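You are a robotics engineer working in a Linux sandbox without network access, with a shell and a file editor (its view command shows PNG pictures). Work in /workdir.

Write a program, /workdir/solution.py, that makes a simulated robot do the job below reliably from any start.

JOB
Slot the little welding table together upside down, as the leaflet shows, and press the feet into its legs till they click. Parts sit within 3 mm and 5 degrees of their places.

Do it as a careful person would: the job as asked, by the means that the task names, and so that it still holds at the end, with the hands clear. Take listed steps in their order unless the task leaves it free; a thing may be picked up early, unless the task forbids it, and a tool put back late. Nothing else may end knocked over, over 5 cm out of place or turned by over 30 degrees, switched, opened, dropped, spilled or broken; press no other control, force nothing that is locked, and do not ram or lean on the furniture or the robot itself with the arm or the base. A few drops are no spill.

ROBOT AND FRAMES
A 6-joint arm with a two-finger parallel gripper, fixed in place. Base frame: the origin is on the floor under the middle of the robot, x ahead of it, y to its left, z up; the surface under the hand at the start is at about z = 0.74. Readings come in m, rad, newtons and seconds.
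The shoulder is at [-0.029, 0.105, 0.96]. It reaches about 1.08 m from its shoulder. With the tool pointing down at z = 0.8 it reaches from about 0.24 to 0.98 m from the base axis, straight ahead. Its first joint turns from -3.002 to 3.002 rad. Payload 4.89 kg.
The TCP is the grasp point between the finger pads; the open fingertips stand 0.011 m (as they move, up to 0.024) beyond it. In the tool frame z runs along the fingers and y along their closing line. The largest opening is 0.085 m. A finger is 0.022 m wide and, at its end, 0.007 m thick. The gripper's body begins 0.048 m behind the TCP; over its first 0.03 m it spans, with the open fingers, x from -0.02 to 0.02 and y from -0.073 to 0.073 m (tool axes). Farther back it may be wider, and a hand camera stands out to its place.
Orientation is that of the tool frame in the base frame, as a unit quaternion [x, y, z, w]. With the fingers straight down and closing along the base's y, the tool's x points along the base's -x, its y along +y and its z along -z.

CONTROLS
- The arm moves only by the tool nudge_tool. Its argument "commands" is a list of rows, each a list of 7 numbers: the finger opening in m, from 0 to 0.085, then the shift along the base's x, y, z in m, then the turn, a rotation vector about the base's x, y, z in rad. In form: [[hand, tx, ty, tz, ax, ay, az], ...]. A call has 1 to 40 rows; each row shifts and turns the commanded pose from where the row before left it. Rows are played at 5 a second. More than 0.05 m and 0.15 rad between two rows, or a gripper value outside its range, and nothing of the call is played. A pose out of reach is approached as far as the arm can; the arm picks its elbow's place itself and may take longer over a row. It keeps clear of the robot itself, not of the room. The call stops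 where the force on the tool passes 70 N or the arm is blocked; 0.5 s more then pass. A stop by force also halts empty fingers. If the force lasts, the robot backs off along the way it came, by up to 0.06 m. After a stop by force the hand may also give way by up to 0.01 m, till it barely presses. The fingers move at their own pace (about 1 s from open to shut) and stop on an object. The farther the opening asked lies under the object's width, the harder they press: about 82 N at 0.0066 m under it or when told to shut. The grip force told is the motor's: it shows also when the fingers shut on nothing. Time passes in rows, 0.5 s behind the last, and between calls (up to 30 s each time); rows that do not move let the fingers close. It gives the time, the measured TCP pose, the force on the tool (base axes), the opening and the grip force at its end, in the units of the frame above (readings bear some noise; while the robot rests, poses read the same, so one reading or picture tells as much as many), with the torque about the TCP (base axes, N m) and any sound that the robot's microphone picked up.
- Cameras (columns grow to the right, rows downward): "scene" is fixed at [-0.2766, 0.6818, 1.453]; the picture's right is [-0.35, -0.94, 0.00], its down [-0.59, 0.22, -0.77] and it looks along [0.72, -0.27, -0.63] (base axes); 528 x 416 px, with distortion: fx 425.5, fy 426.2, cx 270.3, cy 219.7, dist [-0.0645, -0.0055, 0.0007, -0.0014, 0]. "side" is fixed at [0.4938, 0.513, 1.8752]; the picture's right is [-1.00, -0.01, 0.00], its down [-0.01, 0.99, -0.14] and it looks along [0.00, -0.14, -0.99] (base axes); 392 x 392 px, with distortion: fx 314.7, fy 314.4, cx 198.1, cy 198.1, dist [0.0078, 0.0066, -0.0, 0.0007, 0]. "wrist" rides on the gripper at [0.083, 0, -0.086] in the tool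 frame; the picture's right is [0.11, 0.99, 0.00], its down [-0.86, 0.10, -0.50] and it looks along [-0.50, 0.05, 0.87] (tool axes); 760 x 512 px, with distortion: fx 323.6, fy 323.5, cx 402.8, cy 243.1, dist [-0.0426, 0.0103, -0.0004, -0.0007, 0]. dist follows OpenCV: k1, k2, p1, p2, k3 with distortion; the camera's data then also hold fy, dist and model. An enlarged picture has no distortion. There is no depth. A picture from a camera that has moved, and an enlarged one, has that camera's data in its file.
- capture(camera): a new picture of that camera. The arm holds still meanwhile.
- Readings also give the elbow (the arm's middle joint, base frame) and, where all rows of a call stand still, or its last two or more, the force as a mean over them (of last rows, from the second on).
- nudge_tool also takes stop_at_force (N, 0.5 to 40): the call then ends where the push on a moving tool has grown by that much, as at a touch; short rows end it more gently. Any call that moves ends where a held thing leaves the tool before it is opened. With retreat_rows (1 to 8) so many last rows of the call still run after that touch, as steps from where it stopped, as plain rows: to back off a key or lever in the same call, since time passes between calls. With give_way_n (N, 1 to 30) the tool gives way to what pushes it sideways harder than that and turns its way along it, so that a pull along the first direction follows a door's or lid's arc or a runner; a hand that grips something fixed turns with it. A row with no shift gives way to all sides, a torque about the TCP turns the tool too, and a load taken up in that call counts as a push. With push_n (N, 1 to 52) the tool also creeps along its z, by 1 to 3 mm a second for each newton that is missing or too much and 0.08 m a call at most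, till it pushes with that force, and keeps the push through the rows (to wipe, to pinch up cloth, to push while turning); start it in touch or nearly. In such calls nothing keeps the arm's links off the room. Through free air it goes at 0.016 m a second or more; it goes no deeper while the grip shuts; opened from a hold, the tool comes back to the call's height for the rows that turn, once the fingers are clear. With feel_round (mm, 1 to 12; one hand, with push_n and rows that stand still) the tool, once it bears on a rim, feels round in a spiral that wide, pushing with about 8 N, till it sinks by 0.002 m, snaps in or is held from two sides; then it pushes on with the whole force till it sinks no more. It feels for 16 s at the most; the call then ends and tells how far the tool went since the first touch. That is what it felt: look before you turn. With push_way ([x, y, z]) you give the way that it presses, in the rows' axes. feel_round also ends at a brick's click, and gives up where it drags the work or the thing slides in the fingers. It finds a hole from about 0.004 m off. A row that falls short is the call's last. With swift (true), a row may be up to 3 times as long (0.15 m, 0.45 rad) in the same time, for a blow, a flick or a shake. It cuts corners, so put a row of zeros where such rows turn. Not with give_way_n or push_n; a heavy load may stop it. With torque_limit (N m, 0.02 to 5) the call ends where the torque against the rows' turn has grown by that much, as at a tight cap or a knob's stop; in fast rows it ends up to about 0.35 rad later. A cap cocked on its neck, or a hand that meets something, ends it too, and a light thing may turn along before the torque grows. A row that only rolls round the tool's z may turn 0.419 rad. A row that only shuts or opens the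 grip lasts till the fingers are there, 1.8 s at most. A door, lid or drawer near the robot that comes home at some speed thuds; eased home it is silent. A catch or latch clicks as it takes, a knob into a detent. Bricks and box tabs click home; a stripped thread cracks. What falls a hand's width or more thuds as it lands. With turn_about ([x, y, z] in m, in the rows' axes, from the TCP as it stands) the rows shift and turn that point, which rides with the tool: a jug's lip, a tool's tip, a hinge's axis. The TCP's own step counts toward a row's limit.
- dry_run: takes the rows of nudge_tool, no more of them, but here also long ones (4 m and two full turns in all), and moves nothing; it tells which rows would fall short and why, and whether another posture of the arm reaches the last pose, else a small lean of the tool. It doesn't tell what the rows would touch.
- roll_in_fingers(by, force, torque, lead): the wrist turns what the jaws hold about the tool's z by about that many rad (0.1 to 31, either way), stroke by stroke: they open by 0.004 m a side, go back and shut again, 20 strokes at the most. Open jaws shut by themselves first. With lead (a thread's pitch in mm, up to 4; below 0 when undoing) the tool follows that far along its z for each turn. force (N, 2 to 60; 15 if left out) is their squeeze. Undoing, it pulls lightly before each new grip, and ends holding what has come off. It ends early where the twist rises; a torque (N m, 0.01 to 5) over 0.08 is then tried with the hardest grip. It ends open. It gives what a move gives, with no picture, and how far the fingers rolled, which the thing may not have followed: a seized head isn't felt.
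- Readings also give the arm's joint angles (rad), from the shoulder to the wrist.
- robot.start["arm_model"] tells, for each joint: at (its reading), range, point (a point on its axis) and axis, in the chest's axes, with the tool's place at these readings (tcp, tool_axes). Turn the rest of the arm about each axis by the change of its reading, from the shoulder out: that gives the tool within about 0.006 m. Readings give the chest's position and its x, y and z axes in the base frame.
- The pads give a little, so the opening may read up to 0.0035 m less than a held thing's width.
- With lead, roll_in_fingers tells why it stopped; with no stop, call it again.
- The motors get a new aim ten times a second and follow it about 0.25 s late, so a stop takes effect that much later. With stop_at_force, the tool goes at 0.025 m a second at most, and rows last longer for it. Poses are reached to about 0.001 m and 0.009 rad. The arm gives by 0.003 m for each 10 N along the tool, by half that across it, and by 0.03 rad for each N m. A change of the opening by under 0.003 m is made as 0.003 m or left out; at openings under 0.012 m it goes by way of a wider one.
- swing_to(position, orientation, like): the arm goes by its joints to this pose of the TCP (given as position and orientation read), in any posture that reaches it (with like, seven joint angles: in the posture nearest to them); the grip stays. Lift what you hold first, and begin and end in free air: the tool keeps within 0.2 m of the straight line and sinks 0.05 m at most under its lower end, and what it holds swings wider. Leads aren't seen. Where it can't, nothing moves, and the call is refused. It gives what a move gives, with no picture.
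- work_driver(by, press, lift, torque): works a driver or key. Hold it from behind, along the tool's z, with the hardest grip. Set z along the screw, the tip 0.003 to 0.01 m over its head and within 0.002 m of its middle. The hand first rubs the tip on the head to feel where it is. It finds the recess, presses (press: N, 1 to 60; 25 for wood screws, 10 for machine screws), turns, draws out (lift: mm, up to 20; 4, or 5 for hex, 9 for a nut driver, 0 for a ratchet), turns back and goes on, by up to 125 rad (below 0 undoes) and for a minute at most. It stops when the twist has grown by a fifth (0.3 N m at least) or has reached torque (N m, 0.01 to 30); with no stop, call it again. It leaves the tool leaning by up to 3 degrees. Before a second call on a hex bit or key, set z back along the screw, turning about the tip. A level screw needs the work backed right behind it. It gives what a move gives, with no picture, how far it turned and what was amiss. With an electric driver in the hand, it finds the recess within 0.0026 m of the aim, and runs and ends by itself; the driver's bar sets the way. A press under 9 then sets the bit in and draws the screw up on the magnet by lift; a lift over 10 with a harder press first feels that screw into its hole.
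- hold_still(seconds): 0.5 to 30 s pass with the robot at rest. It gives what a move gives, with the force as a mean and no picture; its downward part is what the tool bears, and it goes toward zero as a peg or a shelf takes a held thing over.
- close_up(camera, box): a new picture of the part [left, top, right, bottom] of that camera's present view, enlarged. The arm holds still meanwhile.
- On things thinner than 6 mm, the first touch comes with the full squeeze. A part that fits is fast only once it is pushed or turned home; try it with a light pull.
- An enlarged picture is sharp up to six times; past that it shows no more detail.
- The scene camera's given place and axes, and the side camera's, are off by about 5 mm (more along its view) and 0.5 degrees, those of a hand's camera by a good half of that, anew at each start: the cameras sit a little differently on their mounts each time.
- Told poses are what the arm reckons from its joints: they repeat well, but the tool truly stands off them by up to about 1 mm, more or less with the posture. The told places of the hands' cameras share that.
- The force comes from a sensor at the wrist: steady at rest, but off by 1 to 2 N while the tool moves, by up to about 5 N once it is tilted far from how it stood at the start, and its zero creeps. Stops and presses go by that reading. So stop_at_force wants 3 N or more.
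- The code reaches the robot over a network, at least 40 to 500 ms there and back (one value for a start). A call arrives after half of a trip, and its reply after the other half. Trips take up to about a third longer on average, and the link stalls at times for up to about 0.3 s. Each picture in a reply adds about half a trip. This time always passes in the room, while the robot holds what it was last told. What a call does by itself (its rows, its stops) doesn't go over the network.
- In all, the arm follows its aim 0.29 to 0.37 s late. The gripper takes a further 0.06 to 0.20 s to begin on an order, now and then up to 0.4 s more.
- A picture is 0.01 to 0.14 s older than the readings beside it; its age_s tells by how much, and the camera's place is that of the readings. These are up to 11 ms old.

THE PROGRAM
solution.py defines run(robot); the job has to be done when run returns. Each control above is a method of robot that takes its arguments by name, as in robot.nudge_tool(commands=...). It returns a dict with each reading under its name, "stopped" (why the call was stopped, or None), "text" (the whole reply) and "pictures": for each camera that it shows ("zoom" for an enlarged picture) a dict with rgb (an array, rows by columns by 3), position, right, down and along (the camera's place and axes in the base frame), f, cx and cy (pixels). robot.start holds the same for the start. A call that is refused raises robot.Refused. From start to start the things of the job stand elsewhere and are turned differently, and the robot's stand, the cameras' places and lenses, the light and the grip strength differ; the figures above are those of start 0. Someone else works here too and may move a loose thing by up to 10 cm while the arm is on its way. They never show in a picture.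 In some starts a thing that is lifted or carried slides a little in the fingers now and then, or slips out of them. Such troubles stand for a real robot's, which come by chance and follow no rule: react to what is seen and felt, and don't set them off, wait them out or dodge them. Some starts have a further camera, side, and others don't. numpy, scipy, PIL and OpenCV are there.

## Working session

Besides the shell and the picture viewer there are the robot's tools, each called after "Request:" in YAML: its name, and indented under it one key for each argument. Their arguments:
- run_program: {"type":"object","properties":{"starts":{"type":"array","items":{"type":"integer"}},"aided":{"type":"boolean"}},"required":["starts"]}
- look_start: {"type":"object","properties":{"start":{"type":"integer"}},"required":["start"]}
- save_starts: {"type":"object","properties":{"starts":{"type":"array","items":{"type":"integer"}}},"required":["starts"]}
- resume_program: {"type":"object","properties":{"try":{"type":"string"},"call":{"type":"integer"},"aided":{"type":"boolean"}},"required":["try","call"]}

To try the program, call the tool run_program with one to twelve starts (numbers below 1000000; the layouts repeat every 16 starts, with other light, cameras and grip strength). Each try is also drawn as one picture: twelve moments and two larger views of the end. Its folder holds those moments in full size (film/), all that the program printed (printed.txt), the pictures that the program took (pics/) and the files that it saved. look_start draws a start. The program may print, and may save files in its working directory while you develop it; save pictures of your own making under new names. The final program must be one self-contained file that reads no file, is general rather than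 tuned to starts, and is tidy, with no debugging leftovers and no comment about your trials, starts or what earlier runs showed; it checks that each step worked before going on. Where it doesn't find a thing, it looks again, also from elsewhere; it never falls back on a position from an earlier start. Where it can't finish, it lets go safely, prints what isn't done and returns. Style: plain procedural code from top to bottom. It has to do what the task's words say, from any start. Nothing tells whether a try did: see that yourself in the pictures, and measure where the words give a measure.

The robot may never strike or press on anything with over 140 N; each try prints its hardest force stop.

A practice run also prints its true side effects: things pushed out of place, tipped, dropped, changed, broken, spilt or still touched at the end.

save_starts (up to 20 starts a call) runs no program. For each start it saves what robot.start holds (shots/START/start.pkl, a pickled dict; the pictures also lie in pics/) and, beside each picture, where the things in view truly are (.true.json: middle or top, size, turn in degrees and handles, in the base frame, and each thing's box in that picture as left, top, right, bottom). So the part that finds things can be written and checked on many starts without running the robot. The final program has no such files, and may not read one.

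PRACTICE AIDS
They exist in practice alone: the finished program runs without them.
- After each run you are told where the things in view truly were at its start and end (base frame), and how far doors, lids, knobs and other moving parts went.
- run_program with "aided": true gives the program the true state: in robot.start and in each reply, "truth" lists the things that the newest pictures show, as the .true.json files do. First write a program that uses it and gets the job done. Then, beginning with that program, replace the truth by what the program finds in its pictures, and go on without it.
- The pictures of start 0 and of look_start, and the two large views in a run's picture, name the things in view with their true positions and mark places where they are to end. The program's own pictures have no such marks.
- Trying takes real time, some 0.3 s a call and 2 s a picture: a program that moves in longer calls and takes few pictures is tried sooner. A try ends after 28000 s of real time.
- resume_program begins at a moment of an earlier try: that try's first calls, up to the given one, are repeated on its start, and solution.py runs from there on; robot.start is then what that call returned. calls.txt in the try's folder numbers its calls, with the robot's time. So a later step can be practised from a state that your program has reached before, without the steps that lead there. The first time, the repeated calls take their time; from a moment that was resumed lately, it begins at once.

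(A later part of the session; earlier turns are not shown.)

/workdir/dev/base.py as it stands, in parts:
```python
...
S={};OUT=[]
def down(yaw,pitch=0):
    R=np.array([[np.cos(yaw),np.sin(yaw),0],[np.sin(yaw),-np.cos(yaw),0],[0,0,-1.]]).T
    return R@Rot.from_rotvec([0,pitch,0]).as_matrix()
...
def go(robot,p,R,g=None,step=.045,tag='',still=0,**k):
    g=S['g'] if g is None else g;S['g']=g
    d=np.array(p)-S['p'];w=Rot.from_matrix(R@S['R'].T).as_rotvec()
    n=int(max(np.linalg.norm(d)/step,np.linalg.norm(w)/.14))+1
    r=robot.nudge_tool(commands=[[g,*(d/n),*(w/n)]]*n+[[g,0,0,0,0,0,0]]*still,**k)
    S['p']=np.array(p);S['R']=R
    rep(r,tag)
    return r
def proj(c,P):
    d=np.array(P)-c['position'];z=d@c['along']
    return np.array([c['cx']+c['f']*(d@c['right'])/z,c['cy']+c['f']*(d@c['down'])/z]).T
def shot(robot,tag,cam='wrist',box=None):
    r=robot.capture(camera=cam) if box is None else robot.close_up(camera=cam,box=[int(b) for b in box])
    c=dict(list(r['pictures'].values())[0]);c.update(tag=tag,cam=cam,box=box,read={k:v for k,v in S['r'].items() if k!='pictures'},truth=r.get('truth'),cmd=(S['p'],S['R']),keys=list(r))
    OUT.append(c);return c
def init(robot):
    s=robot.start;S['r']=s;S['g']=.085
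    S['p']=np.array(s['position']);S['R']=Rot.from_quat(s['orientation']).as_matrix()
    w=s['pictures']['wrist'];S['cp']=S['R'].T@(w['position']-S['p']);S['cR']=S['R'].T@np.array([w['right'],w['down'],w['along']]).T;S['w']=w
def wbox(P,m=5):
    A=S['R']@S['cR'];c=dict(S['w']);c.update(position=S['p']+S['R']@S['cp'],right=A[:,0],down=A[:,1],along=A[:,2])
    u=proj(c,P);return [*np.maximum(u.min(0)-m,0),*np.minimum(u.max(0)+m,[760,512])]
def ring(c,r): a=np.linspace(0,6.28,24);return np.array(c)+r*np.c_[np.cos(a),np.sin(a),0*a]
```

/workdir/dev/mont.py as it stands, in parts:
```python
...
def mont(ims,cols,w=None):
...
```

```bash
cd /workdir; D=$(ls -d runs/*|tail -1); ls $D; cut -c1-260 $D/printed.txt
```

```text
calls.txt
film
film.png
out.pkl
pics
printed.txt
solution.py
view 2.7 [-0.86  0.46 -0.08] [-1.3 -2.5  0.4] [-0.2, -0.3, 0.1] [0.05, -0.02, 0.0] 0.0853 0.1 None {}
  still 4.7 [ 0.54 -0.44 -0.08] [-1.3 -2.5  0.4] [-0.1, 0.3, -0.1] [-0.05, 0.0, 0.0] 0.0853 0.2 None {'mean force': [-0.22, -0.13, 0.18]}
   cam [ 0.2273 -0.2143 -0.1805] [-2.0808 -3.0955 -0.0734]
view 8.1 [-0.17 -0.94  0.64] [0.  0.  0.9] [0.2, -0.4, 0.3] [0.09, 0.01, -0.01] 0.0853 0.0 None {}
  still 9.2 [-0.07 -0.84  0.74] [ 0.   0.  -1.9] [0.2, -0.7, 0.4] [0.12, 0.01, -0.01] 0.0853 0.0 None {'mean force': [0.2, -0.53, 0.51]}
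   cam [-0.5567 -0.8536  0.6441] [-1.9678 -1.0761 -1.4828]
view 12.7 [ 0.88 -0.32  0.52] [3.9 2.1 2.8] [-0.1, -0.3, 0.0] [0.07, 0.01, 0.01] 0.0853 0.1 None {}
  still 13.8 [ 0.78 -0.22  0.32] [1.9 2.1 0.8] [-0.1, -0.2, 0.1] [0.05, 0.01, 0.01] 0.0853 0.1 None {'mean force': [-0.19, -0.19, 0.08]}
   cam [ 0.7393 -0.6894  0.1195] [ 1.7345 -1.049   0.8159]
view 17.3 [ 0.28 -0.73  0.52] [-2.4 -5.1  1.7] [0.0, 0.2, 0.3] [0.04, -0.03, 0.03] 0.0853 0.0 None {}
  still 18.4 [ 0.18 -0.83  0.72] [ 0.3 -4.1  4.6] [0.0, 0.4, 0.3] [0.0, -0.03, 0.03] 0.0853 0.1 None {'mean force': [0.1, 0.1, 0.28]}
   cam [-0.5434 -0.5707  0.5263] [-2.5055 -5.0974  4.3228]
view 21.8 [ 0.49 -1.55  0.71] [ 1.2 -3.4 -0.2] [0.1, 0.3, -1.8] [-0.07, 0.06, 0.02] 0.0853 0.1 None {}
  still 23.0 [ 0.39 -1.35  0.81] [ 2.6 -5.   3.6] [0.2, 0.4, -1.5] [-0.06, 0.05, 0.02] 0.0853 0.0 None {'mean force': [0.14, 0.14, -1.66]}
   cam [ 0.0602 -1.4709  0.5125] [ 1.8862 -3.6425  2.8764]
view 26.4 [-0.19 -0.91  0.84] [-3.2 -3.1 -0.5] [-0.1, 0.0, -0.1] [0.02, 0.0, 0.0] 0.0853 0.1 None {}
  still 27.6 [-0.09 -0.81  0.64] [-4.4 -0.5  1.3] [0.3, 0.4, -0.1] [-0.04, 0.06, -0.01] 0.0853 0.1 None {'mean force': [0.11, 0.44, -0.09]}
   cam [-0.106  -0.6065  0.1441] [-2.2555 -1.8391  2.0961]
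view 31.0 [-0.18 -0.91  0.32] [-1.1  1.7 -4.7] [0.3, 0.2, 0.4] [0.0, 0.06, 0.01] 0.0853 0.1 None {}
  still 32.2 [-0.08 -0.91  0.42] [-2.8  0.6 -2. ] [0.7, -0.1, 0.3] [0.04, 0.1, 0.0] 0.0853 0.1 None {'mean force': [0.46, 0.02, 0.58]}
   cam [ 0.5159 -1.0034  0.1195] [-1.1048 -0.9778 -2.0572]
view 35.6 [-0.28 -1.1  -0.1 ] [-1.9  4.6 -3. ] [0.4, -0.4, 1.3] [0.12, 0.1, 0.02] 0.0853 0.1 None {}
  still 36.7 [-0.38 -1.   -0.3 ] [-0.8  6.3 -5. ] [0.2, -0.4, 1.1] [0.12, 0.06, 0.03] 0.0853 0.0 None {'mean force': [0.47, -0.3, 1.15]}
   cam [ 0.4224 -0.5083  0.1426] [-0.3083  4.714  -3.2631]
view 40.3 [-0.   -0.94 -0.05] [-0.9 -3.7  2.4] [0.5, 0.1, 1.7] [-0.09, 0.2, 0.0] 0.0853 0.0 None {}
  still 41.4 [ 0.1  -1.04 -0.15] [-2.1 -3.7 -2.3] [0.7, 0.2, 1.5] [-0.09, 0.22, 0.0] 0.0853 0.1 None {'mean force': [0.55, 0.38, 1.69]}
   cam [-0.0151 -0.5557 -0.3069] [-2.2241 -2.1    -0.0748]
view 43.6 [-0.9  -0.61 -0.5 ] [-4.4  0.7  0.4] [-0.7, -0.3, 0.9] [0.04, -0.11, 0.0] 0.0853 0.0 None {}
  still 44.7 [-1.   -0.81 -0.  ] [-3.2 -3.1  0.4] [-0.6, -0.2, 1.1] [0.02, -0.11, 0.01] 0.0853 0.2 None {'mean force': [-0.62, -0.36, 1.13]}
   cam [-1.114  -0.1857 -0.2034] [-3.3292 -2.3835  0.3562]
view 47.5 [-0.4  -1.25 -0.25] [-3.2 -3.1  0.4] [0.0, 0.1, -0.2] [-0.02, 0.0, -0.01] 0.0853 0.0 None {}
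  still 48.7 [-0.4  -0.85 -0.15] [-3.2 -3.1  0.4] [0.2, -0.1, 0.5] [0.01, 0.04, -0.01] 0.0853 0.0 None {'mean force': [0.08, -0.16, 0.11]}
   cam [-1.1144 -0.4286  0.153 ] [-3.1787 -2.3409  0.0391]
['stopped', 'text', 'taken', 'truth', 'pictures'] [-0.301, 0.954, -0.002, 0.001] [0.487, 0.332, 0.0, 1.274, 1.607, 1.574, -0.124]
{'stopped': None, 'text': 'would fall short: row 1 (row 1: joint 3 at its end (1 is at the shoulder); short by 0.378 m and 0.0 rad; no clear posture reaches the last pose from here)', 'would fall short': 'row 1 (row 1: joint 3 at its end (1 is at the shoulder)
 53.3 [-1.1 -0.2 -0.6] [-0.1 -4.5 -0.5] [-0.3, -0.1, 1.0] [0.06, -0.03, 0.01] 0.0235 0.1 None {}
 55.1 [-1.09 -0.35  0.3 ] [ 2.6 -3.6 -0.5] [-0.2, -0.4, 0.4] [0.07, -0.04, 0.01] 0.0235 0.0 None {}
 57.0 [-0.8 -1.3 -0. ] [ 4.5 -0.1 -0.5] [-0.1, 0.3, 0.5] [-0.06, -0.02, 0.0] 0.0235 0.0 None {}
down 59.5 [-0.4 -1.1 -0.2] [ 3.5 -1.8 -0.5] [-0.1, -0.2, 0.7] [0.05, 0.0, 0.0] 0.0235 0.1 None {}
shut 61.9 [ 0.3 -0.5  0.1] [ 3.5 -6.3 -7.6] [2.1, 1.8, 0.7] [0.03, -0.08, -0.17] 0.0044 74.5 None {'mean force': [1.41, 1.12, 0.73]}
lift 63.6 [-0.6 -0.8 -0.1] [ 3.5 -1.8 -0.5] [-0.6, 0.1, -3.0] [0.01, -0.1, -0.02] 0.0044 75.3 None {}
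lift 66.2 [-0.9 -1.  -0.1] [ 3.5 -1.8 -0.5] [0.1, 0.1, -2.6] [-0.01, 0.0, 0.0] 0.0044 74.9 None {'mean force': [-0.42, -0.51, -2.08]}
show 71.8 [-1.1 -0.2 -0.4] [1.9 0.6 1. ] [-0.1, 0.2, -2.5] [-0.03, 0.0, -0.01] 0.0044 74.9 None {}
show 75.4 [-1.3 -0.5 -0.8] [ 3.7 -3.1  1.4] [0.5, 1.3, -2.4] [-0.03, 0.01, -0.02] 0.0044 75.1 None {'mean force': [0.53, 0.83, -2.09]}
show 80.2 [-1.1 -1.1 -0.5] [ 2.  -3.5  0.4] [-0.1, 0.7, -2.3] [0.04, -0.03, 0.05] 0.0044 74.8 None {'mean force': [0.27, 0.7, -2.18]}
show 83.7 [-1.1 -1.1 -0.6] [-0.7 -4.4  0.4] [-0.3, -0.1, -2.1] [0.0, -0.04, -0.01] 0.0044 74.2 None {}
 88.3 [ 0.2 -1.3 -0.2] [ 2.6 -3.6 -3.2] [-0.3, -0.1, -2.4] [0.02, -0.04, 0.01] 0.0044 74.4 None {}
 91.6 [ 0.1 -0.9  0.4] [ 2.6 -3.6 -3.2] [-0.7, -0.2, -2.0] [0.04, -0.1, 0.02] 0.0044 75.1 None {}
back 93.7 [-0.6 -0.6  9.4] [ 2.6 -3.6 -3.2] [0.3, -0.4, -1.1] [0.1, 0.05, 0.01] 0.0044 75.1 stopped in row 1: the force on the tool changed by as much as was asked; the commanded pose now lies on the row's line, as far along as the tool got {'stopped in row 1'
open 95.3 [-0.5 -0.5  9.6] [ 2.6 -3.6 -3.2] [0.3, 0.2, 1.4] [0.03, -0.04, 0.01] 0.0239 0.4 None {'mean force': [0.21, 0.0, 0.67]}
up 97.2 [-0.8 -1.   9.6] [ 2.6 -3.6 -3.2] [-0.3, 0.0, -0.3] [0.0, -0.06, -0.02] 0.0239 0.1 None {}
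 100.7 [-0.9 -0.5  9.2] [-3.8 -1.2  2.9] [0.1, 0.9, 1.2] [-0.13, 0.02, 0.0] 0.0239 0.0 None {}
 102.4 [-0.95  0.29  8.8 ] [-4.4  0.7  2.9] [0.0, -0.2, 0.7] [0.03, -0.02, 0.01] 0.0239 0.1 None {}
 104.4 [-1.  -0.2  9.4] [-1.3 -2.5  4.8] [0.3, 0.1, 0.5] [0.01, 0.05, 0.02] 0.0239 0.0 None {}
down 107.0 [-0.9  0.   9. ] [-3.8 -1.2  2.9] [0.2, 0.0, 0.9] [0.0, 0.03, 0.0] 0.0239 0.1 None {}
shut 109.2 [-0.6 -0.5  9.1] [-7.6 -2.4 -1.5] [1.1, -2.1, 1.1] [-0.03, -0.06, -0.15] 0.0044 74.4 None {'mean force': [1.24, -1.17, 1.31]}
lift 110.9 [-0.4  0.2  9.5] [-5.7 -1.8  2.9] [-0.1, 0.1, -1.5] [-0.01, 0.0, -0.01] 0.0044 74.3 None {}
lift 113.5 [-0.9  0.   9.3] [-5.7 -1.8  2.9] [-0.1, 0.1, -1.3] [-0.01, -0.03, -0.02] 0.0044 74.6 None {'mean force': [-0.52, 0.11, -1.14]}
show 116.2 [-1.   0.2  9.2] [-3.8 -1.2  2.9] [-0.4, 0.7, -0.9] [-0.08, -0.05, -0.01] 0.0044 74.5 None {}
show 119.0 [-0.8  0.3  9.1] [-3.3  3.2  3.2] [0.6, 1.1, -1.0] [0.04, 0.01, -0.01] 0.0044 74.6 None {'mean force': [0.41, 0.65, -1.01]}
show 123.4 [-0.2 -0.5  9.1] [ 0.  -1.9  1.3] [0.3, 0.5, -1.7] [0.05, 0.0, 0.01] 0.0044 74.8 None {'mean force': [0.35, 0.68, -1.49]}
show 126.8 [-0.5 -0.1  9.6] [-6.3  0.1  0.4] [0.1, 0.6, -1.0] [-0.08, 0.02, 0.01] 0.0044 75.1 None {}
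 128.5 [-1.4  0.1  9.1] [ 3.1 -3.2  2.9] [0.3, 0.2, -0.8] [-0.01, 0.05, 0.0] 0.0044 74.9 None {}
 131.0 [-0.6  0.   8.9] [ 3.7 -5.1  0.4] [-0.2, 0.3, -0.9] [-0.04, -0.04, 0.03] 0.0044 75.0 None {}
back 133.2 [-0.6  0.3 17.5] [  3.6 -11.5   1. ] [0.1, -0.5, 1.3] [0.07, -0.06, -0.01] 0.0044 74.6 stopped in row 1: the force on the tool changed by as much as was asked; the commanded pose now lies on the row's line, as far along as the tool got {'stopped in 
open 134.5 [-1.5  0.2 17.5] [ 0.6 -1.9  1. ] [0.3, 0.2, 0.1] [-0.02, 0.04, -0.01] 0.0239 0.0 None {'mean force': [0.23, -0.12, 0.51]}
up 136.5 [-1.9  0.3 17.6] [ 3.1 -3.2  1. ] [-0.2, 0.6, 0.0] [-0.07, -0.02, -0.02] 0.0239 0.2 None {}
 140.3 [-0.3 -0.7 17.1] [-3.4 -2.2 -0.1] [-0.1, 0.2, 0.6] [-0.03, -0.04, 0.01] 0.05 0.0 None {}
 141.6 [-0.66 -0.58 17.2 ] [-1.2 -5.5 -0.1] [-0.2, -0.1, -0.1] [0.04, -0.05, 0.01] 0.05 0.2 None {}
 144.3 [-0.7  0.2 16.9] [ 2.6 -7.8 -0.1] [0.1, 0.8, 0.5] [-0.09, 0.01, 0.02] 0.05 0.1 None {}
down 146.9 [-0.9 -0.4 17. ] [ 2.6 -7.8 -0.1] [-0.1, 0.6, 0.7] [-0.07, -0.01, 0.01] 0.05 0.1 None {}
shut 149.3 [-0.9 -0.4 17.1] [ 2.6 -7.8 -0.1] [0.1, 0.3, 0.7] [0.0, -0.03, 0.01] 0.0269 62.8 None {'mean force': [-0.03, 0.31, 0.75]}
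lift 151.0 [-0.9 -0.6 16.9] [ 2.6 -7.8 -0.1] [0.5, 0.0, -1.6] [0.02, 0.07, 0.0] 0.0269 62.0 None {}
lift 153.4 [-1.2 -0.6 16.9] [ 2.6 -7.8 -0.1] [0.0, 0.3, -2.4] [-0.04, -0.01, -0.01] 0.0265 61.6 None {'mean force': [-0.08, -0.08, -1.62]}
show 158.6 [-1.3  0.2 16.6] [ 2.4 -7.6  0.4] [-0.3, 0.3, -2.2] [-0.04, -0.03, 0.01] 0.0265 76.3 None {}
show 162.2 [-1.6  0.  16.9] [-1.1 -0.4  4.5] [0.2, 0.8, -1.7] [0.13, -0.01, 0.03] 0.0265 77.0 None {'mean force': [0.28, 0.67, -1.71]}
show 166.6 [-1.  -0.3 16.5] [ 5.7 -0.9  2.7] [0.1, 0.3, -1.6] [0.19, 0.0, 0.04] 0.0265 77.1 None {'mean force': [0.32, 0.79, -1.7]}
show 170.0 [-1.4  0.  16.8] [ 0.5 -8.2 -1.5] [0.1, 0.6, -2.0] [-0.07, 0.02, 0.0] 0.0265 77.0 None {}
 173.4 [-1.3  0.2 17.1] [ 2.8 -0.6 -1.2] [-0.2, 0.2, -1.6] [-0.02, -0.04, 0.01] 0.0265 76.2 None {}
 175.7 [-1.   0.1 16.6] [ 4.9 -4.  -1.2] [-0.3, 0.3, -2.1] [-0.03, -0.06, 0.02] 0.0265 76.9 None {}
back 177.8 [-1.  -0.3 16.5] [ 2.1 -3.4 -1.2] [-0.1, 0.9, -1.1] [-0.11, -0.01, 0.01] 0.0265 76.8 None {}
open 179.6 [-1.1 -0.3 16.6] [ 2.8 -0.6 -1.2] [0.2, 1.1, 1.2] [-0.14, 0.02, 0.0] 0.0496 0.1 None {'mean force': [0.01, 0.88, 0.63]}
up 181.3 [-1.6 -0.5 16.8] [ 2.1 -3.4 -1.2] [-0.6, 0.3, -0.2] [-0.03, -0.07, -0.03] 0.0496 0.1 None {}
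 184.6 [-2.2  0.  16.7] [ 2.4 -7.6 -1.5] [0.2, 1.6, 0.3] [-0.22, 0.05, 0.0] 0.0496 0.1 None {}
 186.3 [-1.75 -0.01 17.1 ] [-2.6 -5.  -1.5] [-0.3, 0.8, 0.5] [-0.11, -0.05, 0.02] 0.0496 0.1 None {}
 188.2 [-1.6  0.1 16.7] [  1.1 -10.1  -1.5] [0.2, 0.5, 0.4] [-0.07, 0.05, 0.02] 0.0496 0.1 None {}
down 190.7 [-1.9  0.1 16.9] [-2.  -6.9 -1.5] [-0.5, 0.6, 1.1] [-0.08, -0.09, 0.0] 0.0496 0.0 None {}
shut 192.9 [-1.8  0.1 17.1] [-1.4 -8.8 -1.5] [-0.5, 0.6, 1.1] [-0.07, -0.1, 0.0] 0.0216 0.1 None {'mean force': [-0.35, 0.44, 1.09]}
lift 194.7 [-2.1  0.2 16.6] [-1.4 -8.8 -1.5] [-0.4, 0.3, -0.2] [-0.03, -0.05, -0.04] 0.0216 0.1 None {}
lift 197.2 [-2.   0.2 17. ] [-1.4 -8.8 -1.5] [-0.5, 0.7, 0.4] [-0.1, -0.07, -0.02] 0.0216 0.0 None {'mean force': [-0.76, 0.35, 0.7]}
show 199.9 [-1.9 -0.7 17. ] [-2.  -6.9 -1.5] [-0.6, 0.5, 0.5] [-0.06, -0.1, -0.02] 0.0216 0.0 None {}
show 202.7 [-1.8  0.2 16.9] [-4.6 -3.3  3.2] [0.7, 1.0, -0.4] [-0.09, 0.03, -0.03] 0.0216 0.0 None {'mean force': [0.47, 0.94, 0.2]}
show 207.1 [-1.8  0.2 16.9] [ 7.5 -0.8 -1.8] [0.2, 0.9, 0.1] [-0.01, -0.04, 0.01] 0.0216 0.1 None {'mean force': [0.04, 0.99, 0.35]}
show 210.5 [-1.1 -0.1 17.1] [ 0.5 -8.2  0.4] [0.3, 0.6, 0.9] [-0.07, 0.04, 0.0] 0.0216 0.1 None {}
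 212.3 [-1.7 -0.1 16.8] [ 0.5 -8.2  2.9] [0.1, 0.8, 0.4] [-0.11, 0.01, -0.01] 0.0216 0.0 None {}
 214.8 [-1.9 -0.2 17.2] [-0.1 -6.3  2.9] [-0.2, 0.3, 0.9] [-0.04, -0.04, 0.02] 0.0216 0.1 None {}
back 216.9 [-1.6  0.1 16.7] [-2.  -6.9  2.9] [-0.2, 0.0, 0.6] [0.0, -0.04, 0.02] 0.0216 0.1 None {}
open 218.6 [-1.6  0.1 16.8] [-2.  -6.9  2.9] [-0.3, 0.2, 0.6] [-0.02, -0.05, 0.02] 0.0496 0.0 None {'mean force': [-0.14, -0.03, 0.68]}
up 220.6 [-2.5  0.3 17.5] [ 0.5 -8.2  2.9] [-0.5, 0.5, -0.2] [-0.07, -0.07, -0.03] 0.0496 0.1 None {}
```

```bash
cd /workdir; python3 - <<'E'
import pickle,cv2,numpy as np,sys
sys.path.insert(0,'dev');from mont import mont
O=pickle.load(open('runs/005_start1/out.pkl','rb'))
print([(i,c['tag'],c['rgb'].shape[:2],round(c['f'])) for i,c in enumerate(O)])
g=lambda c:(255*(c['rgb'][...,::-1]/255.)**.6).astype(np.uint8)
cv2.imwrite('dev/a.png',mont([g(c) for c in O if 'side' in c['tag']],3,528))
cv2.imwrite('dev/b.png',mont([g(c) for c in O if c['tag'].endswith(('held'))],2,700))
E
```

```text
[(0, 'plate', (511, 760), 524), (1, 'plate', (511, 760), 542), (2, 'plate', (511, 760), 524), (3, 'plate', (511, 760), 526), (4, 'plate', (511, 760), 484), (5, 'plate', (511, 760), 540), (6, 'plate', (511, 760), 524), (7, 'plate', (511, 760), 614), (8, 'plate', (511, 760), 602), (9, 'plate', (511, 760), 377), (10, 'plate', (511, 760), 762), (11, 'platewide', (512, 760), 350), (12, 'long_above', (512, 760), 350), (13, 'long_open', (512, 760), 350), (14, 'long_held', (512, 760), 350), (15, 'long_heldz', (511, 760), 427), (16, 'long_side', (419, 528), 1702), (17, 'long_side', (419, 528), 967), (18, 'long_side_x', (419, 528), 2271), (19, 'long_heldz2', (511, 760), 427), (20, 'cross_above', (512, 760), 350), (21, 'cross_open', (512, 760), 350), (22, 'cross_held', (512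, 760), 350), (23, 'cross_heldz', (511, 760), 427), (24, 'cross_side', (419, 528), 2198), (25, 'cross_side_x', (419, 528), 2271), (26, 'cross_heldz2', (511, 760), 427), (27, 'leg_above', (512, 760), 350), (28, 'leg_open', (512, 760), 350), (29, 'leg_held', (512, 760), 350), (30, 'leg_heldz', (511, 760), 427), (31, 'leg_side', (419, 528), 2726), (32, 'leg_side_x', (419, 528), 2271), (33, 'leg_heldz2', (511, 760), 427), (34, 'foot_above', (512, 760), 350), (35, 'foot_open', (512, 760), 350), (36, 'foot_held', (512, 760), 350), (37, 'foot_heldz', (511, 760), 427), (38, 'foot_side', (419, 528), 3100), (39, 'foot_side_x', (419, 528), 2271), (40, 'foot_heldz2', (511, 760), 427)]
```

View /workdir/dev/a.png

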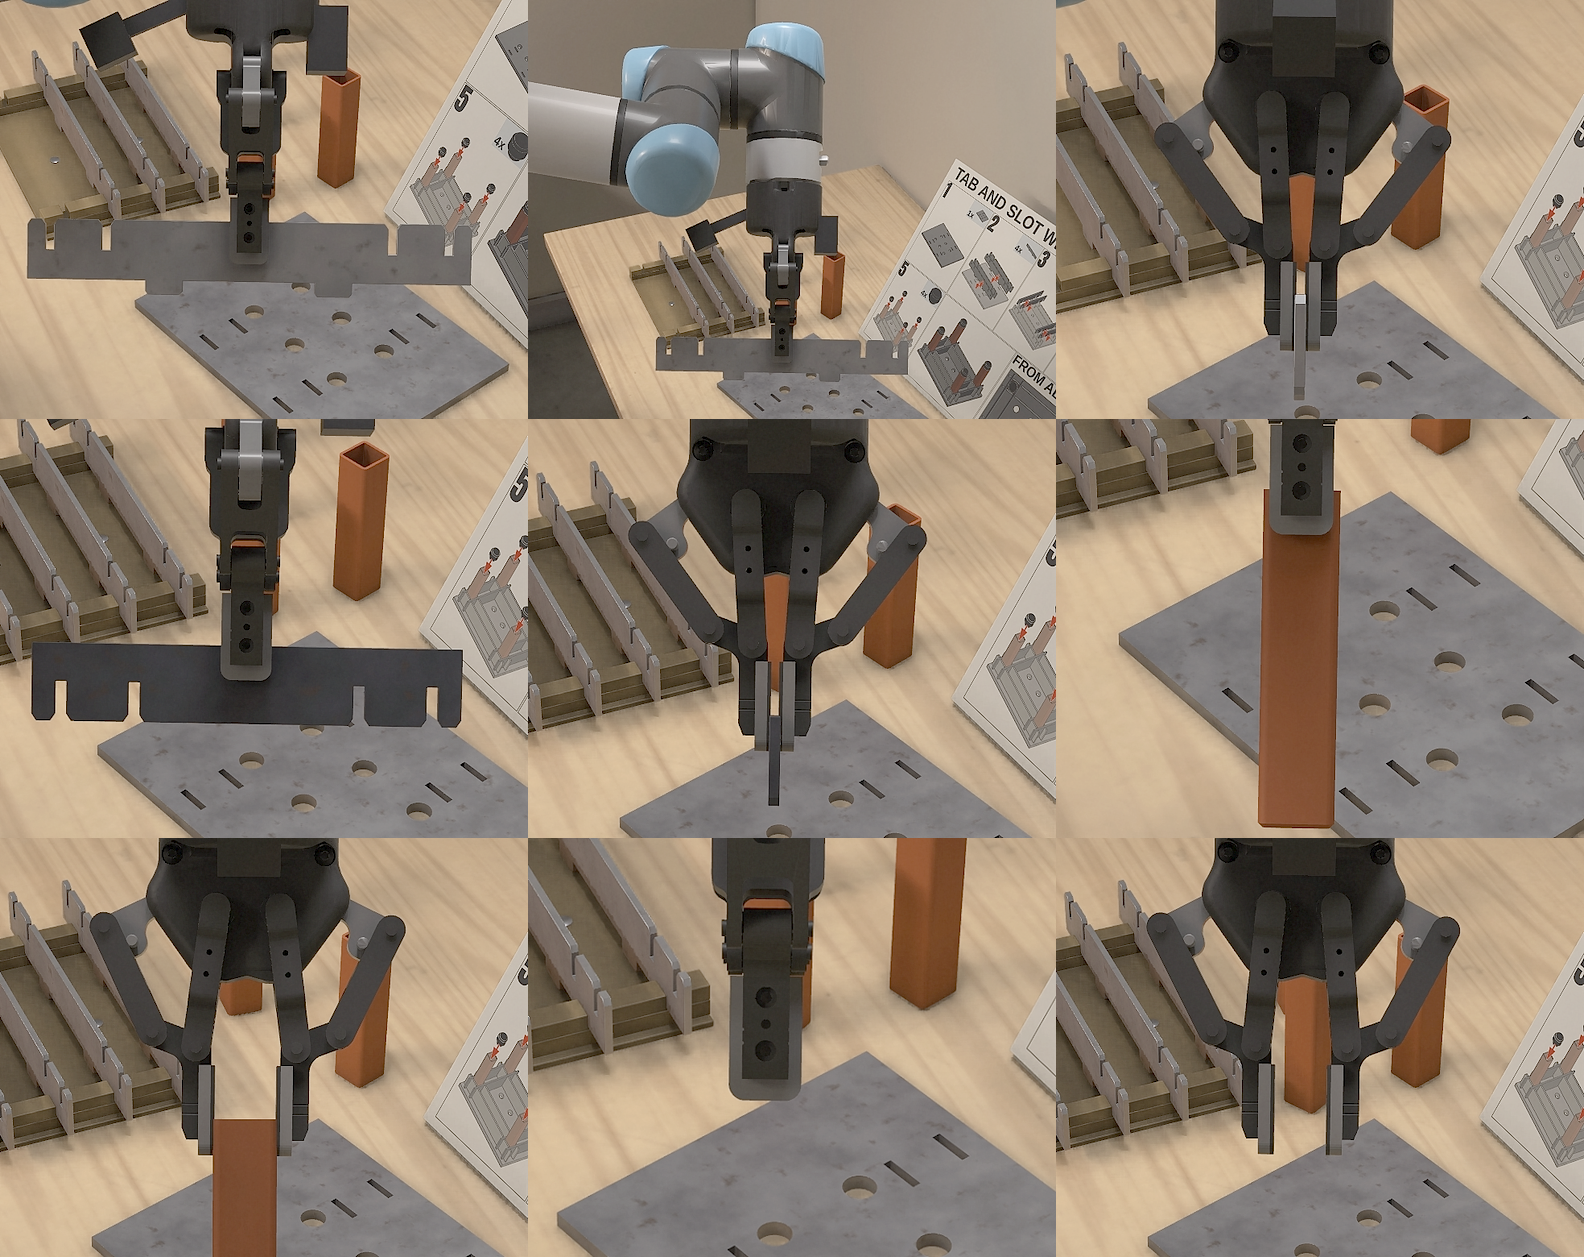

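View /workdir/dev/b.png

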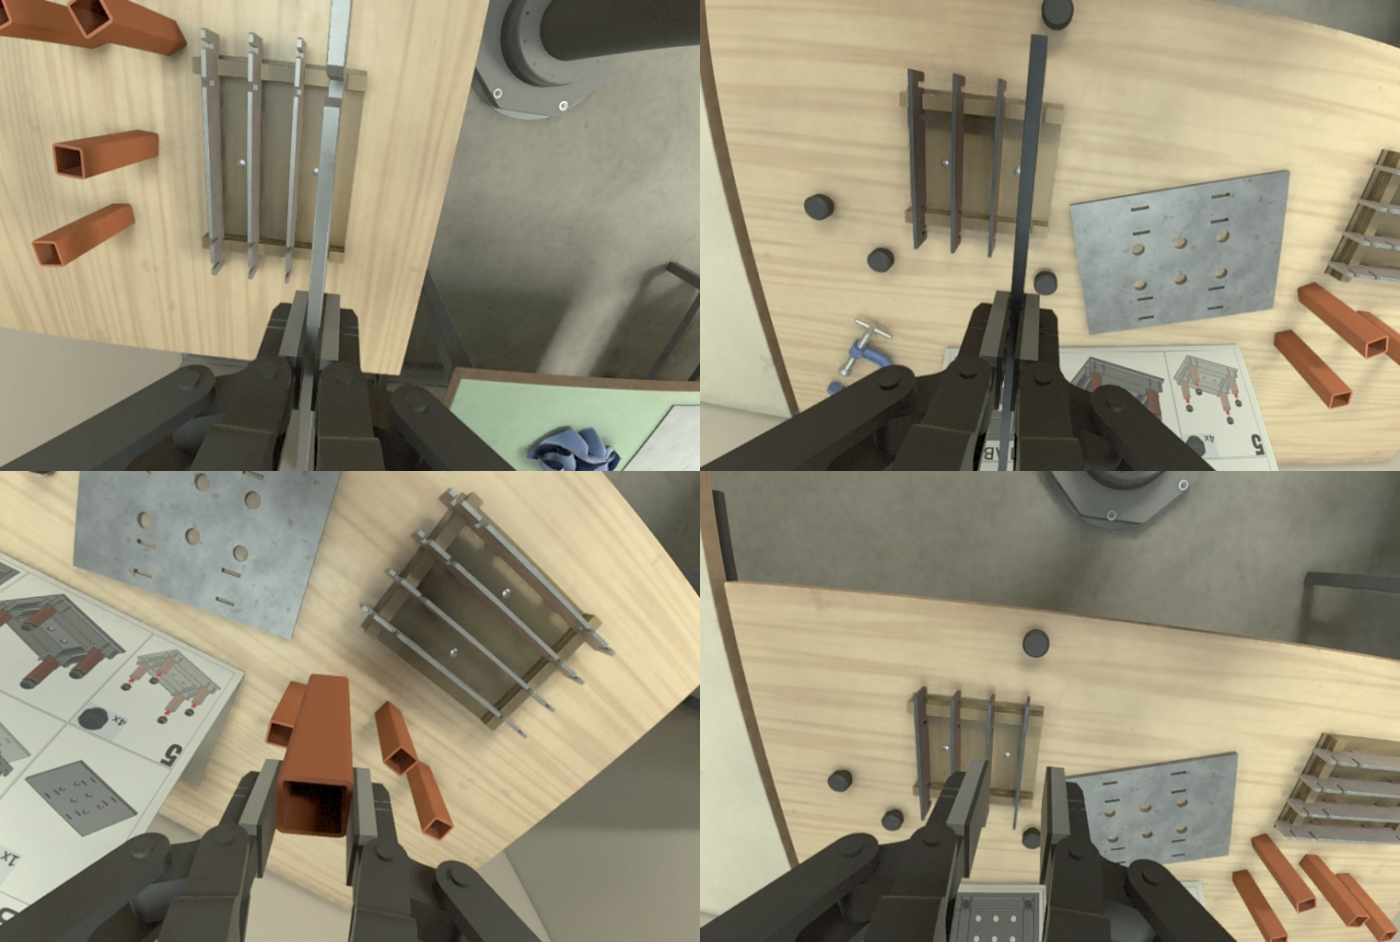

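```bash
cd /workdir; cat > dev/t1.py <<'E'
import pickle,cv2,numpy as np,sys
from scipy.spatial.transform import Rotation as Rot
np.set_printoptions(precision=2,suppress=True,linewidth=200)
sys.path.insert(0,'dev');from mont import mont
O=pickle.load(open('runs/005_start1/out.pkl','rb'));s=pickle.load(open('shots/1/start.pkl','rb'));m=s['arm_model']
def fk(q):
    R=np.eye(3);t=np.zeros(3)
    for a,p,d in zip(m['axis'],m['point'],np.array(q)-m['at']):
        r=Rot.from_rotvec(np.array(a)/max(np.linalg.norm(a),1e-9)*d).as_matrix();t=t+R@(p-r@p);R=R@r
    return R@m['tcp']+t+[0,0,.96],R@np.array(m['tool_axes']).T
A=lambda c:np.array([c['right'],c['down'],c['along']]).T
w=s['pictures']['wrist'];p0,R0=fk(m['at']);cp=R0.T@(w['position']-p0);cR=R0.T@A(w)
print(m['tool_axes'],s['orientation'],p0*1000-np.array(s['position'])*1000)
E=[]
for c in O:
    if c['cam']!='wrist':continue
    R=A(c)@cR.T;p=c['position']-R@cp;r=c['read'];pf,Rf=fk(r['joint angles'])
    E.append(np.r_[(r['position']-p),pf-p,Rot.from_matrix(Rot.from_quat(r['orientation']).as_matrix()@R.T).as_rotvec(),Rot.from_matrix(Rf@R.T).as_rotvec()]*1000)
E=np.array(E);print(E.mean(0));print(E.std(0))
# rectified side views in the tool's xz plane
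def rect(c,o,ax,ay,w,h,res):
    u,v=np.meshgrid((np.arange(w)-w/2)*res,(np.arange(h)-h/2)*res);P=o+u[...,None]*ax+v[...,None]*ay-c['position'];Q=P@A(c)
    return cv2.remap(c['rgb'],(c['cx']+c['f']*Q[...,0]/Q[...,2]).astype('f4'),(c['cy']+c['f']*Q[...,1]/Q[...,2]).astype('f4'),cv2.INTER_CUBIC)
sc=.252/.236
ims=[]
for i in(16,24):
    p,R=fk(O[i]['read']['joint angles']);im=rect(O[i],p+R[:,2]*.012,R[:,0],R[:,2],1600,330,sc/6000)[...,::-1].copy()
    for x in range(-130,131,10): cv2.line(im,(800+x*6,0),(800+x*6,10),(0,0,255))
    ims.append(im)
cv2.imwrite('dev/a.png',np.vstack(ims+[rect(O[0],np.array([.545,.41,.741]),np.array([np.cos(-.68),np.sin(-.68),0]),np.array([np.sin(-.68),-np.cos(-.68),0]),1600,900,sc/4000)[...,::-1]]))
E
python3 dev/t1.py
```

```text
[[-1.0, 0.0017, -0.0002], [0.0017, 1.0, -0.0001], [0.0002, -0.0001, -1.0]] [0.001, 1.0, 0.0, 0.0] [-0.1  0.   0. ]
[ 0.15 -0.02  0.11  0.12  0.18  0.31  0.44  0.67 -0.57  0.74  0.46 -0.16]
[0.23 0.22 0.23 0.39 0.35 0.41 1.25 1.26 0.85 0.87 1.31 0.79]
```

View /workdir/dev/a.png

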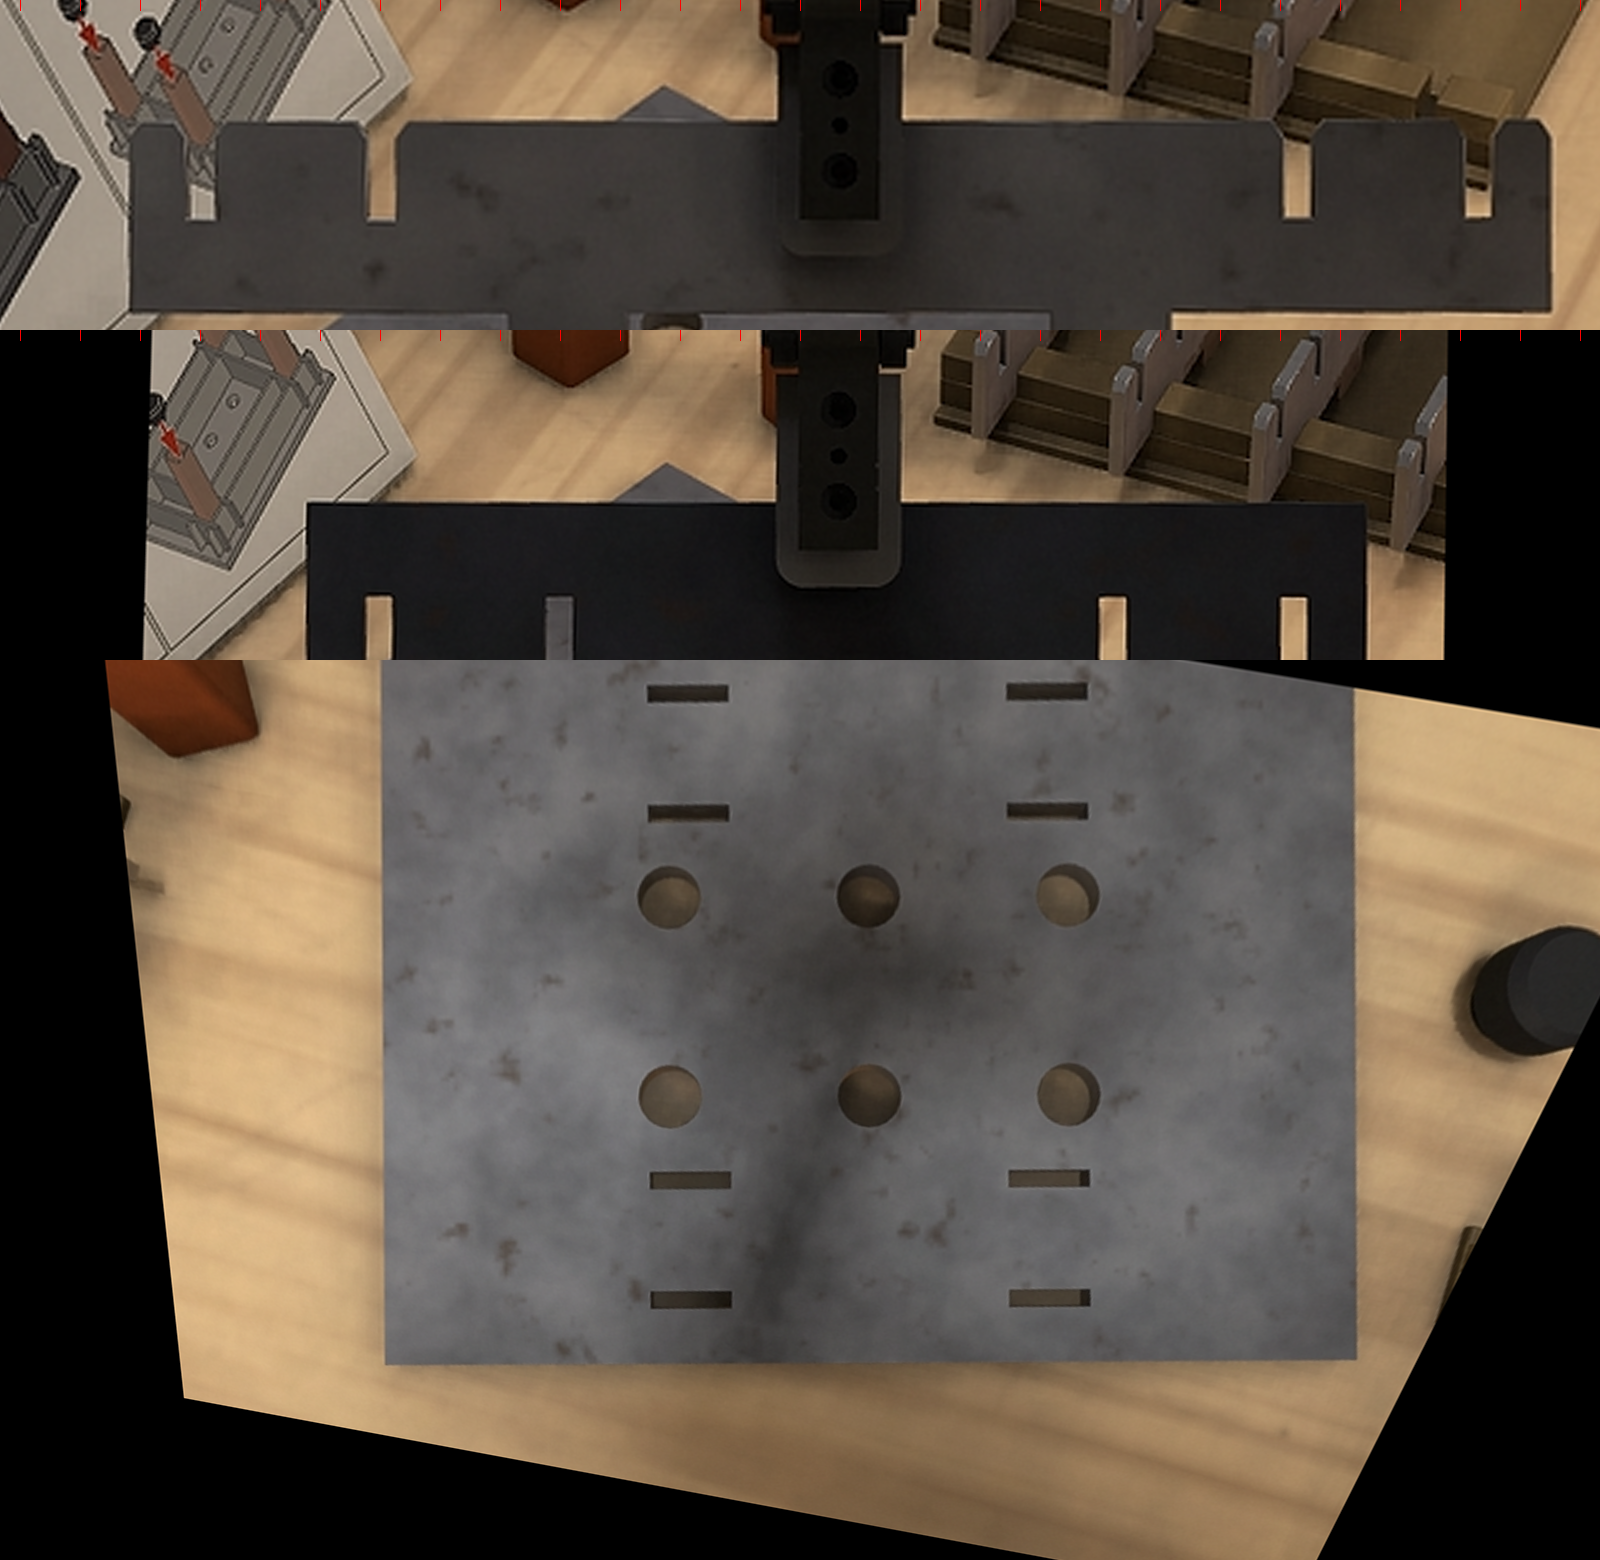

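```bash
cd /workdir; cat > dev/t2.py <<'E'
import pickle,cv2,numpy as np,sys
from scipy.spatial.transform import Rotation as Rot
from scipy.optimize import least_squares
np.set_printoptions(precision=2,suppress=True,linewidth=200)
O=pickle.load(open('runs/005_start1/out.pkl','rb'))[:11]
def pose(p,w=(0,0,0)):
    T=np.eye(4);T[:3,:3]=Rot.from_rotvec(w).as_matrix();T[:3,3]=p;return T
def ap(T,P): return P@T[:3,:3].T+T[:3,3]
for c in O:
    T=np.eye(4);T[:3]=np.array([c['right'],c['down'],c['along'],c['position']]).T;T[:3,:3]=Rot.from_matrix(T[:3,:3]).as_matrix();c['T']=T;c['im']=cv2.GaussianBlur(c['rgb'].astype('f4'),(0,0),.7)
def pr(c,T,P,k=1,o=(0,0)):
    Q=ap(np.linalg.inv(T),P);return Q[...,:2]/Q[...,2:]*c['f']*k+[c['cx']+o[0],c['cy']+o[1]]
def line(a,b,n,m=0):
    t=np.linspace(m,1-m,n+1)[:,None];p=np.array(a)*(1-t)+np.array(b)*t;return list(zip(p[:-1],p[1:]))
def box(x,y,w,h,n,m): return line((x-w,y-h,0),(x+w,y-h,0),n,.05)+line((x-w,y+h,0),(x+w,y+h,0),n,.05)+line((x-w,y-h,0),(x-w,y+h,0),m,.1)+line((x+w,y-h,0),(x+w,y+h,0),m,.1)
def model(g):
    L=box(0,0,g[0],g[1],12,10)
    for x in(-g[2],g[2]):
        for y in(-g[4],-g[3],g[3],g[4]):L+=box(x,y,g[5],g[6],3,1)
    for x in(-50,0,50):
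        for y in(-25,25):
            for a in np.arange(12)*np.pi/6:
                c=np.array([x+g[7]*np.cos(a),y+g[7]*np.sin(a),0]);t=np.array([-np.sin(a),np.cos(a),0])*.8;L.append((c-t,c+t))
    return np.array(L)/1000
def meas(c,uv,reach):
    d=uv[:,1]-uv[:,0];n=np.c_[-d[:,1],d[:,0]];n/=np.linalg.norm(n,axis=1)[:,None];m=uv.mean(1)
    o=np.arange(-reach-1,reach+1.01,.5);t=np.linspace(-.5,.5,5)
    P=(m[:,None,None]+d[:,None,None]*t[None,:,None,None]+n[:,None,None]*o[None,None,:,None]).astype('f4')
    v=cv2.remap(c['im'],P.reshape(len(m),-1,2),None,cv2.INTER_CUBIC).reshape(len(m),5,-1,3).mean(1)
    g=np.linalg.norm(v[:,2:]-v[:,:-2],axis=2);o=o[1:-1];k=1+g[:,1:-1].argmax(1);i=np.arange(len(m))
    a,b,e=g[i,k-1],g[i,k],g[i,k+1];off=o[k]+.25*(a-e)/np.minimum(a-2*b+e,-1e-6)
    ok=(b>3)&(b>=a)&(b>=e)&(P.min((1,2))>1).all(1)&(P.max((1,2))<[758,509]).all(1)
    return m+n*off[:,None],n,ok
g0=np.array([122,92,45,46,76,10.25,2.25,8])
ax=np.array([np.cos(-.68),np.sin(-.68),0]);ay=np.array([np.sin(-.68),-np.cos(-.68),0])
x=np.r_[np.array([.545,.41,.741])+(ax*69-ay*114)*1.068/4000,0,0,-.675,1.068,np.zeros(6),g0,1,0,0]
def UV(x,c): return pr(c,c['T']@pose(x[7:10],x[10:13]),ap(pose(x[:3],[*x[3:5],0])@pose([0,0,0],[0,0,x[5]]),model_(x)*x[6]),x[21],x[22:24])
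from functools import lru_cache
mc=lru_cache(50)(model);model_=lambda x:mc(tuple(x[13:21]))
for reach,n in[(10,13),(6,13),(3,13),(2,13),(2,21),(2,22),(2,24)]:
    H=[meas(c,UV(x,c),reach) for c in O]
    def f(y):
        y=np.r_[y,x[n:]];return np.concatenate([((UV(y,c).mean(1)-h[0])*h[1]).sum(1)[h[2]] for c,h in zip(O,H)])
    r=least_squares(f,x[:n],loss='cauchy',f_scale=reach/5,x_scale='jac');x[:n]=r.x
    print(reach,len(r.fun),np.median(abs(r.fun)),x[:13]*1000,x[13:21],x[21]*1000,x[22:])
for c,h in zip(O,H):
    def f(d):
        y=x.copy();y[:6]+=d;return ((UV(y,c).mean(1)-h[0])*h[1]).sum(1)[h[2]]
    r=least_squares(f,np.zeros(6),loss='cauchy',f_scale=.2,x_scale='jac');print(r.x*1000,np.median(abs(r.fun)))
E
python3 dev/t2.py
```

```text
10 1820 0.28140596603795054 [ 578.47  422.29  741.88   -0.52   -0.95 -673.12 1068.81    0.06    0.75   -1.98    0.99   -0.22   -1.63] [122.    92.    45.    46.    76.    10.25   2.25   8.  ] 1000.0 [0. 0.]
6 1836 0.22472316782846646 [ 578.46  422.28  741.97   -0.26   -1.11 -673.26 1068.06    0.04    0.71   -1.92    0.91   -0.22   -1.39] [122.    92.    45.    46.    76.    10.25   2.25   8.  ] 1000.0 [0. 0.]
3 1848 0.21128169721553422 [ 578.47  422.26  741.98   -0.09   -1.08 -673.76 1067.88    0.04    0.7    -1.89    0.87   -0.35   -0.92] [122.    92.    45.    46.    76.    10.25   2.25   8.  ] 1000.0 [0. 0.]
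2 1848 0.2105953746208506 [ 578.47  422.25  741.98   -0.05   -1.1  -673.97 1067.84    0.03    0.68   -1.89    0.84   -0.41   -0.72] [122.    92.    45.    46.    76.    10.25   2.25   8.  ] 1000.0 [0. 0.]
2 1848 0.1497860829711143 [ 578.47  422.25  742.01   -0.12   -1.24 -674.28 1067.45    0.03    0.71   -1.91    0.88   -0.47   -0.42] [122.06  92.05  45.01  46.02  76.05  10.18   2.18   7.88] 1000.0 [0. 0.]
2 1848 0.13860412096803537 [ 578.45  422.25  741.99   -0.25   -1.1  -674.11 1066.83    0.03    0.72   -1.93    1.07   -0.43   -0.58] [122.07  92.05  45.01  46.02  76.05  10.18   2.18   7.88] 1000.7883262707862 [0. 0.]
2 1849 0.14039996422936826 [ 578.44  422.24  742.01   -0.17   -1.14 -674.36 1066.64   -0.26    0.72   -1.93    1.07   -0.97   -0.26] [122.06  92.07  45.01  46.03  76.06  10.18   2.18   7.88] 1000.8528200526863 [-0.86  0.02]
[-0.05 -0.14  0.12 -0.15  0.01 -0.18] 0.04691568034334607
[-0.21 -0.02 -0.13 -1.17  0.07 -0.2 ] 0.05001464374081829
[ 0.01  0.03 -0.04  0.1  -0.57  0.18] 0.03690547400623193
[-0.1   0.01  0.08 -0.37 -0.47 -0.14] 0.04191862295313494
[ 0.22 -0.06  0.08 -0.32 -0.67 -0.04] 0.048744766575188114
[-0.1  -0.12  0.    0.39 -0.21  0.19] 0.05034655098142608
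[ 0.06  0.12 -0.2  -0.14 -0.34  0.23] 0.05054091964486866
[ 0.01 -0.01  0.05  0.42 -0.79  0.06] 0.05503660635838503
[ 0.16 -0.05 -0.06  0.01  0.41 -0.01] 0.059779259303956805
[-0.05  0.11  0.01  0.02 -0.12  0.16] 0.05203507703667862
[-0.03  0.05  0.06 -0.58  0.36 -0.29] 0.05149992251956508
```

```bash
cd /workdir; cat dev/base.py > solution.py; cat >> solution.py <<'E'
LOG=[]
def rep(r,tag=''):
    S['r']=r;LOG.append((tag,S['p'],S['R'],{k:v for k,v in r.items() if k not in('truth','pictures')}))
def run(robot):
    try: run2(robot)
    finally: pickle.dump((OUT,LOG),open('out.pkl','wb'))
def run2(robot):
    init(robot);a=np.radians(35);sc=robot.start['pictures']['scene']
    R=down(-.674);P=np.array([.578,.422,.86]);ra=np.array([.518,.422,0]);ra/=np.linalg.norm(ra);ta=np.cross([0,0,1],ra)
    go(robot,P+[0,0,.1],R);go(robot,P,R,tag='arrive')
    for i in range(3): go(robot,P,R,tag='still')
    shot(robot,'a');go(robot,P,R,tag='still');shot(robot,'a')
    for name,d in(('t',ta),('r',ra)):
        for k in [1]*6+[-1]*12+[1]*6: go(robot,S['p']+d*k*.0003,R,tag=name)
    for k in [1]*5+[-1]*10+[1]*5: go(robot,S['p'],Rot.from_rotvec([0,0,k*.002]).as_matrix()@S['R'],tag='yaw')
    for k in [-1]*5+[1]*5: go(robot,S['p']+[0,0,k*.001],R,tag='z')
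    def show(tag,size):
        p=np.array([.62,-.1,1.3]);v=sc['position']-p;v/=np.linalg.norm(v)
        z=np.array([0,0,-1.])+v*v[2];z/=np.linalg.norm(z)
        p0,R0=S['p'],S['R']
        go(robot,p,down(a+np.pi),tag='show')
        R=np.array([np.cross(-v,z),-v,z]).T
        go(robot,p,R,tag='show',still=3)
        for k in size:
            u=proj(sc,p+R@k[1]);shot(robot,tag,'scene',[u[0]-k[0],u[1]-k[0]*.78,u[0]+k[0],u[1]+k[0]*.78])
        R=np.array([v,np.cross(z,v),z]).T
        go(robot,p,R,tag='show',still=3)
        u=proj(sc,p+z*.02);shot(robot,tag+'_x','scene',[u[0]-40,u[1]-31,u[0]+40,u[1]+31])
        go(robot,p,down(a+np.pi),tag='show');go(robot,p0,R0)
    for tag,P,yaw,g0,g1,size in [('foot',[.482,.121,.768],215,.05,.022,[(40,[0,0,.02])]),('long',[.27,.598,.782],-55,.024,0,[(44,[.085,0,.02])])]:
        R=down(np.radians(yaw));P=np.array(P)
        go(robot,S['p']*[1,1,0]+[0,0,.98],S['R'])
        go(robot,[*P[:2],.98],R,g0);go(robot,P+[0,0,.07]-R@[.06,0,0],R);shot(robot,tag+'_above',box=wbox(ring(P,.04)));go(robot,P+[0,0,.04],R)
        go(robot,P,R,tag='down',step=.005)
        go(robot,P,R,g1,tag='shut');go(robot,P+[0,0,.03],R,tag='lift',step=.01);go(robot,[*P[:2],1.02],R,tag='lift',still=3)
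        shot(robot,tag+'_heldz',box=wbox(ring(S['p']-[0,0,.02],.025)) if tag=='foot' else [280,0,480,135])
        show(tag+'_side',size)
        go(robot,P+[0,0,.03],R);go(robot,P+[0,0,.001],R,tag='back',stop_at_force=8);go(robot,S['p'],R,g0,tag='open');go(robot,[*P[:2],.98],R,tag='up')
E
```

```text
(no output)
```

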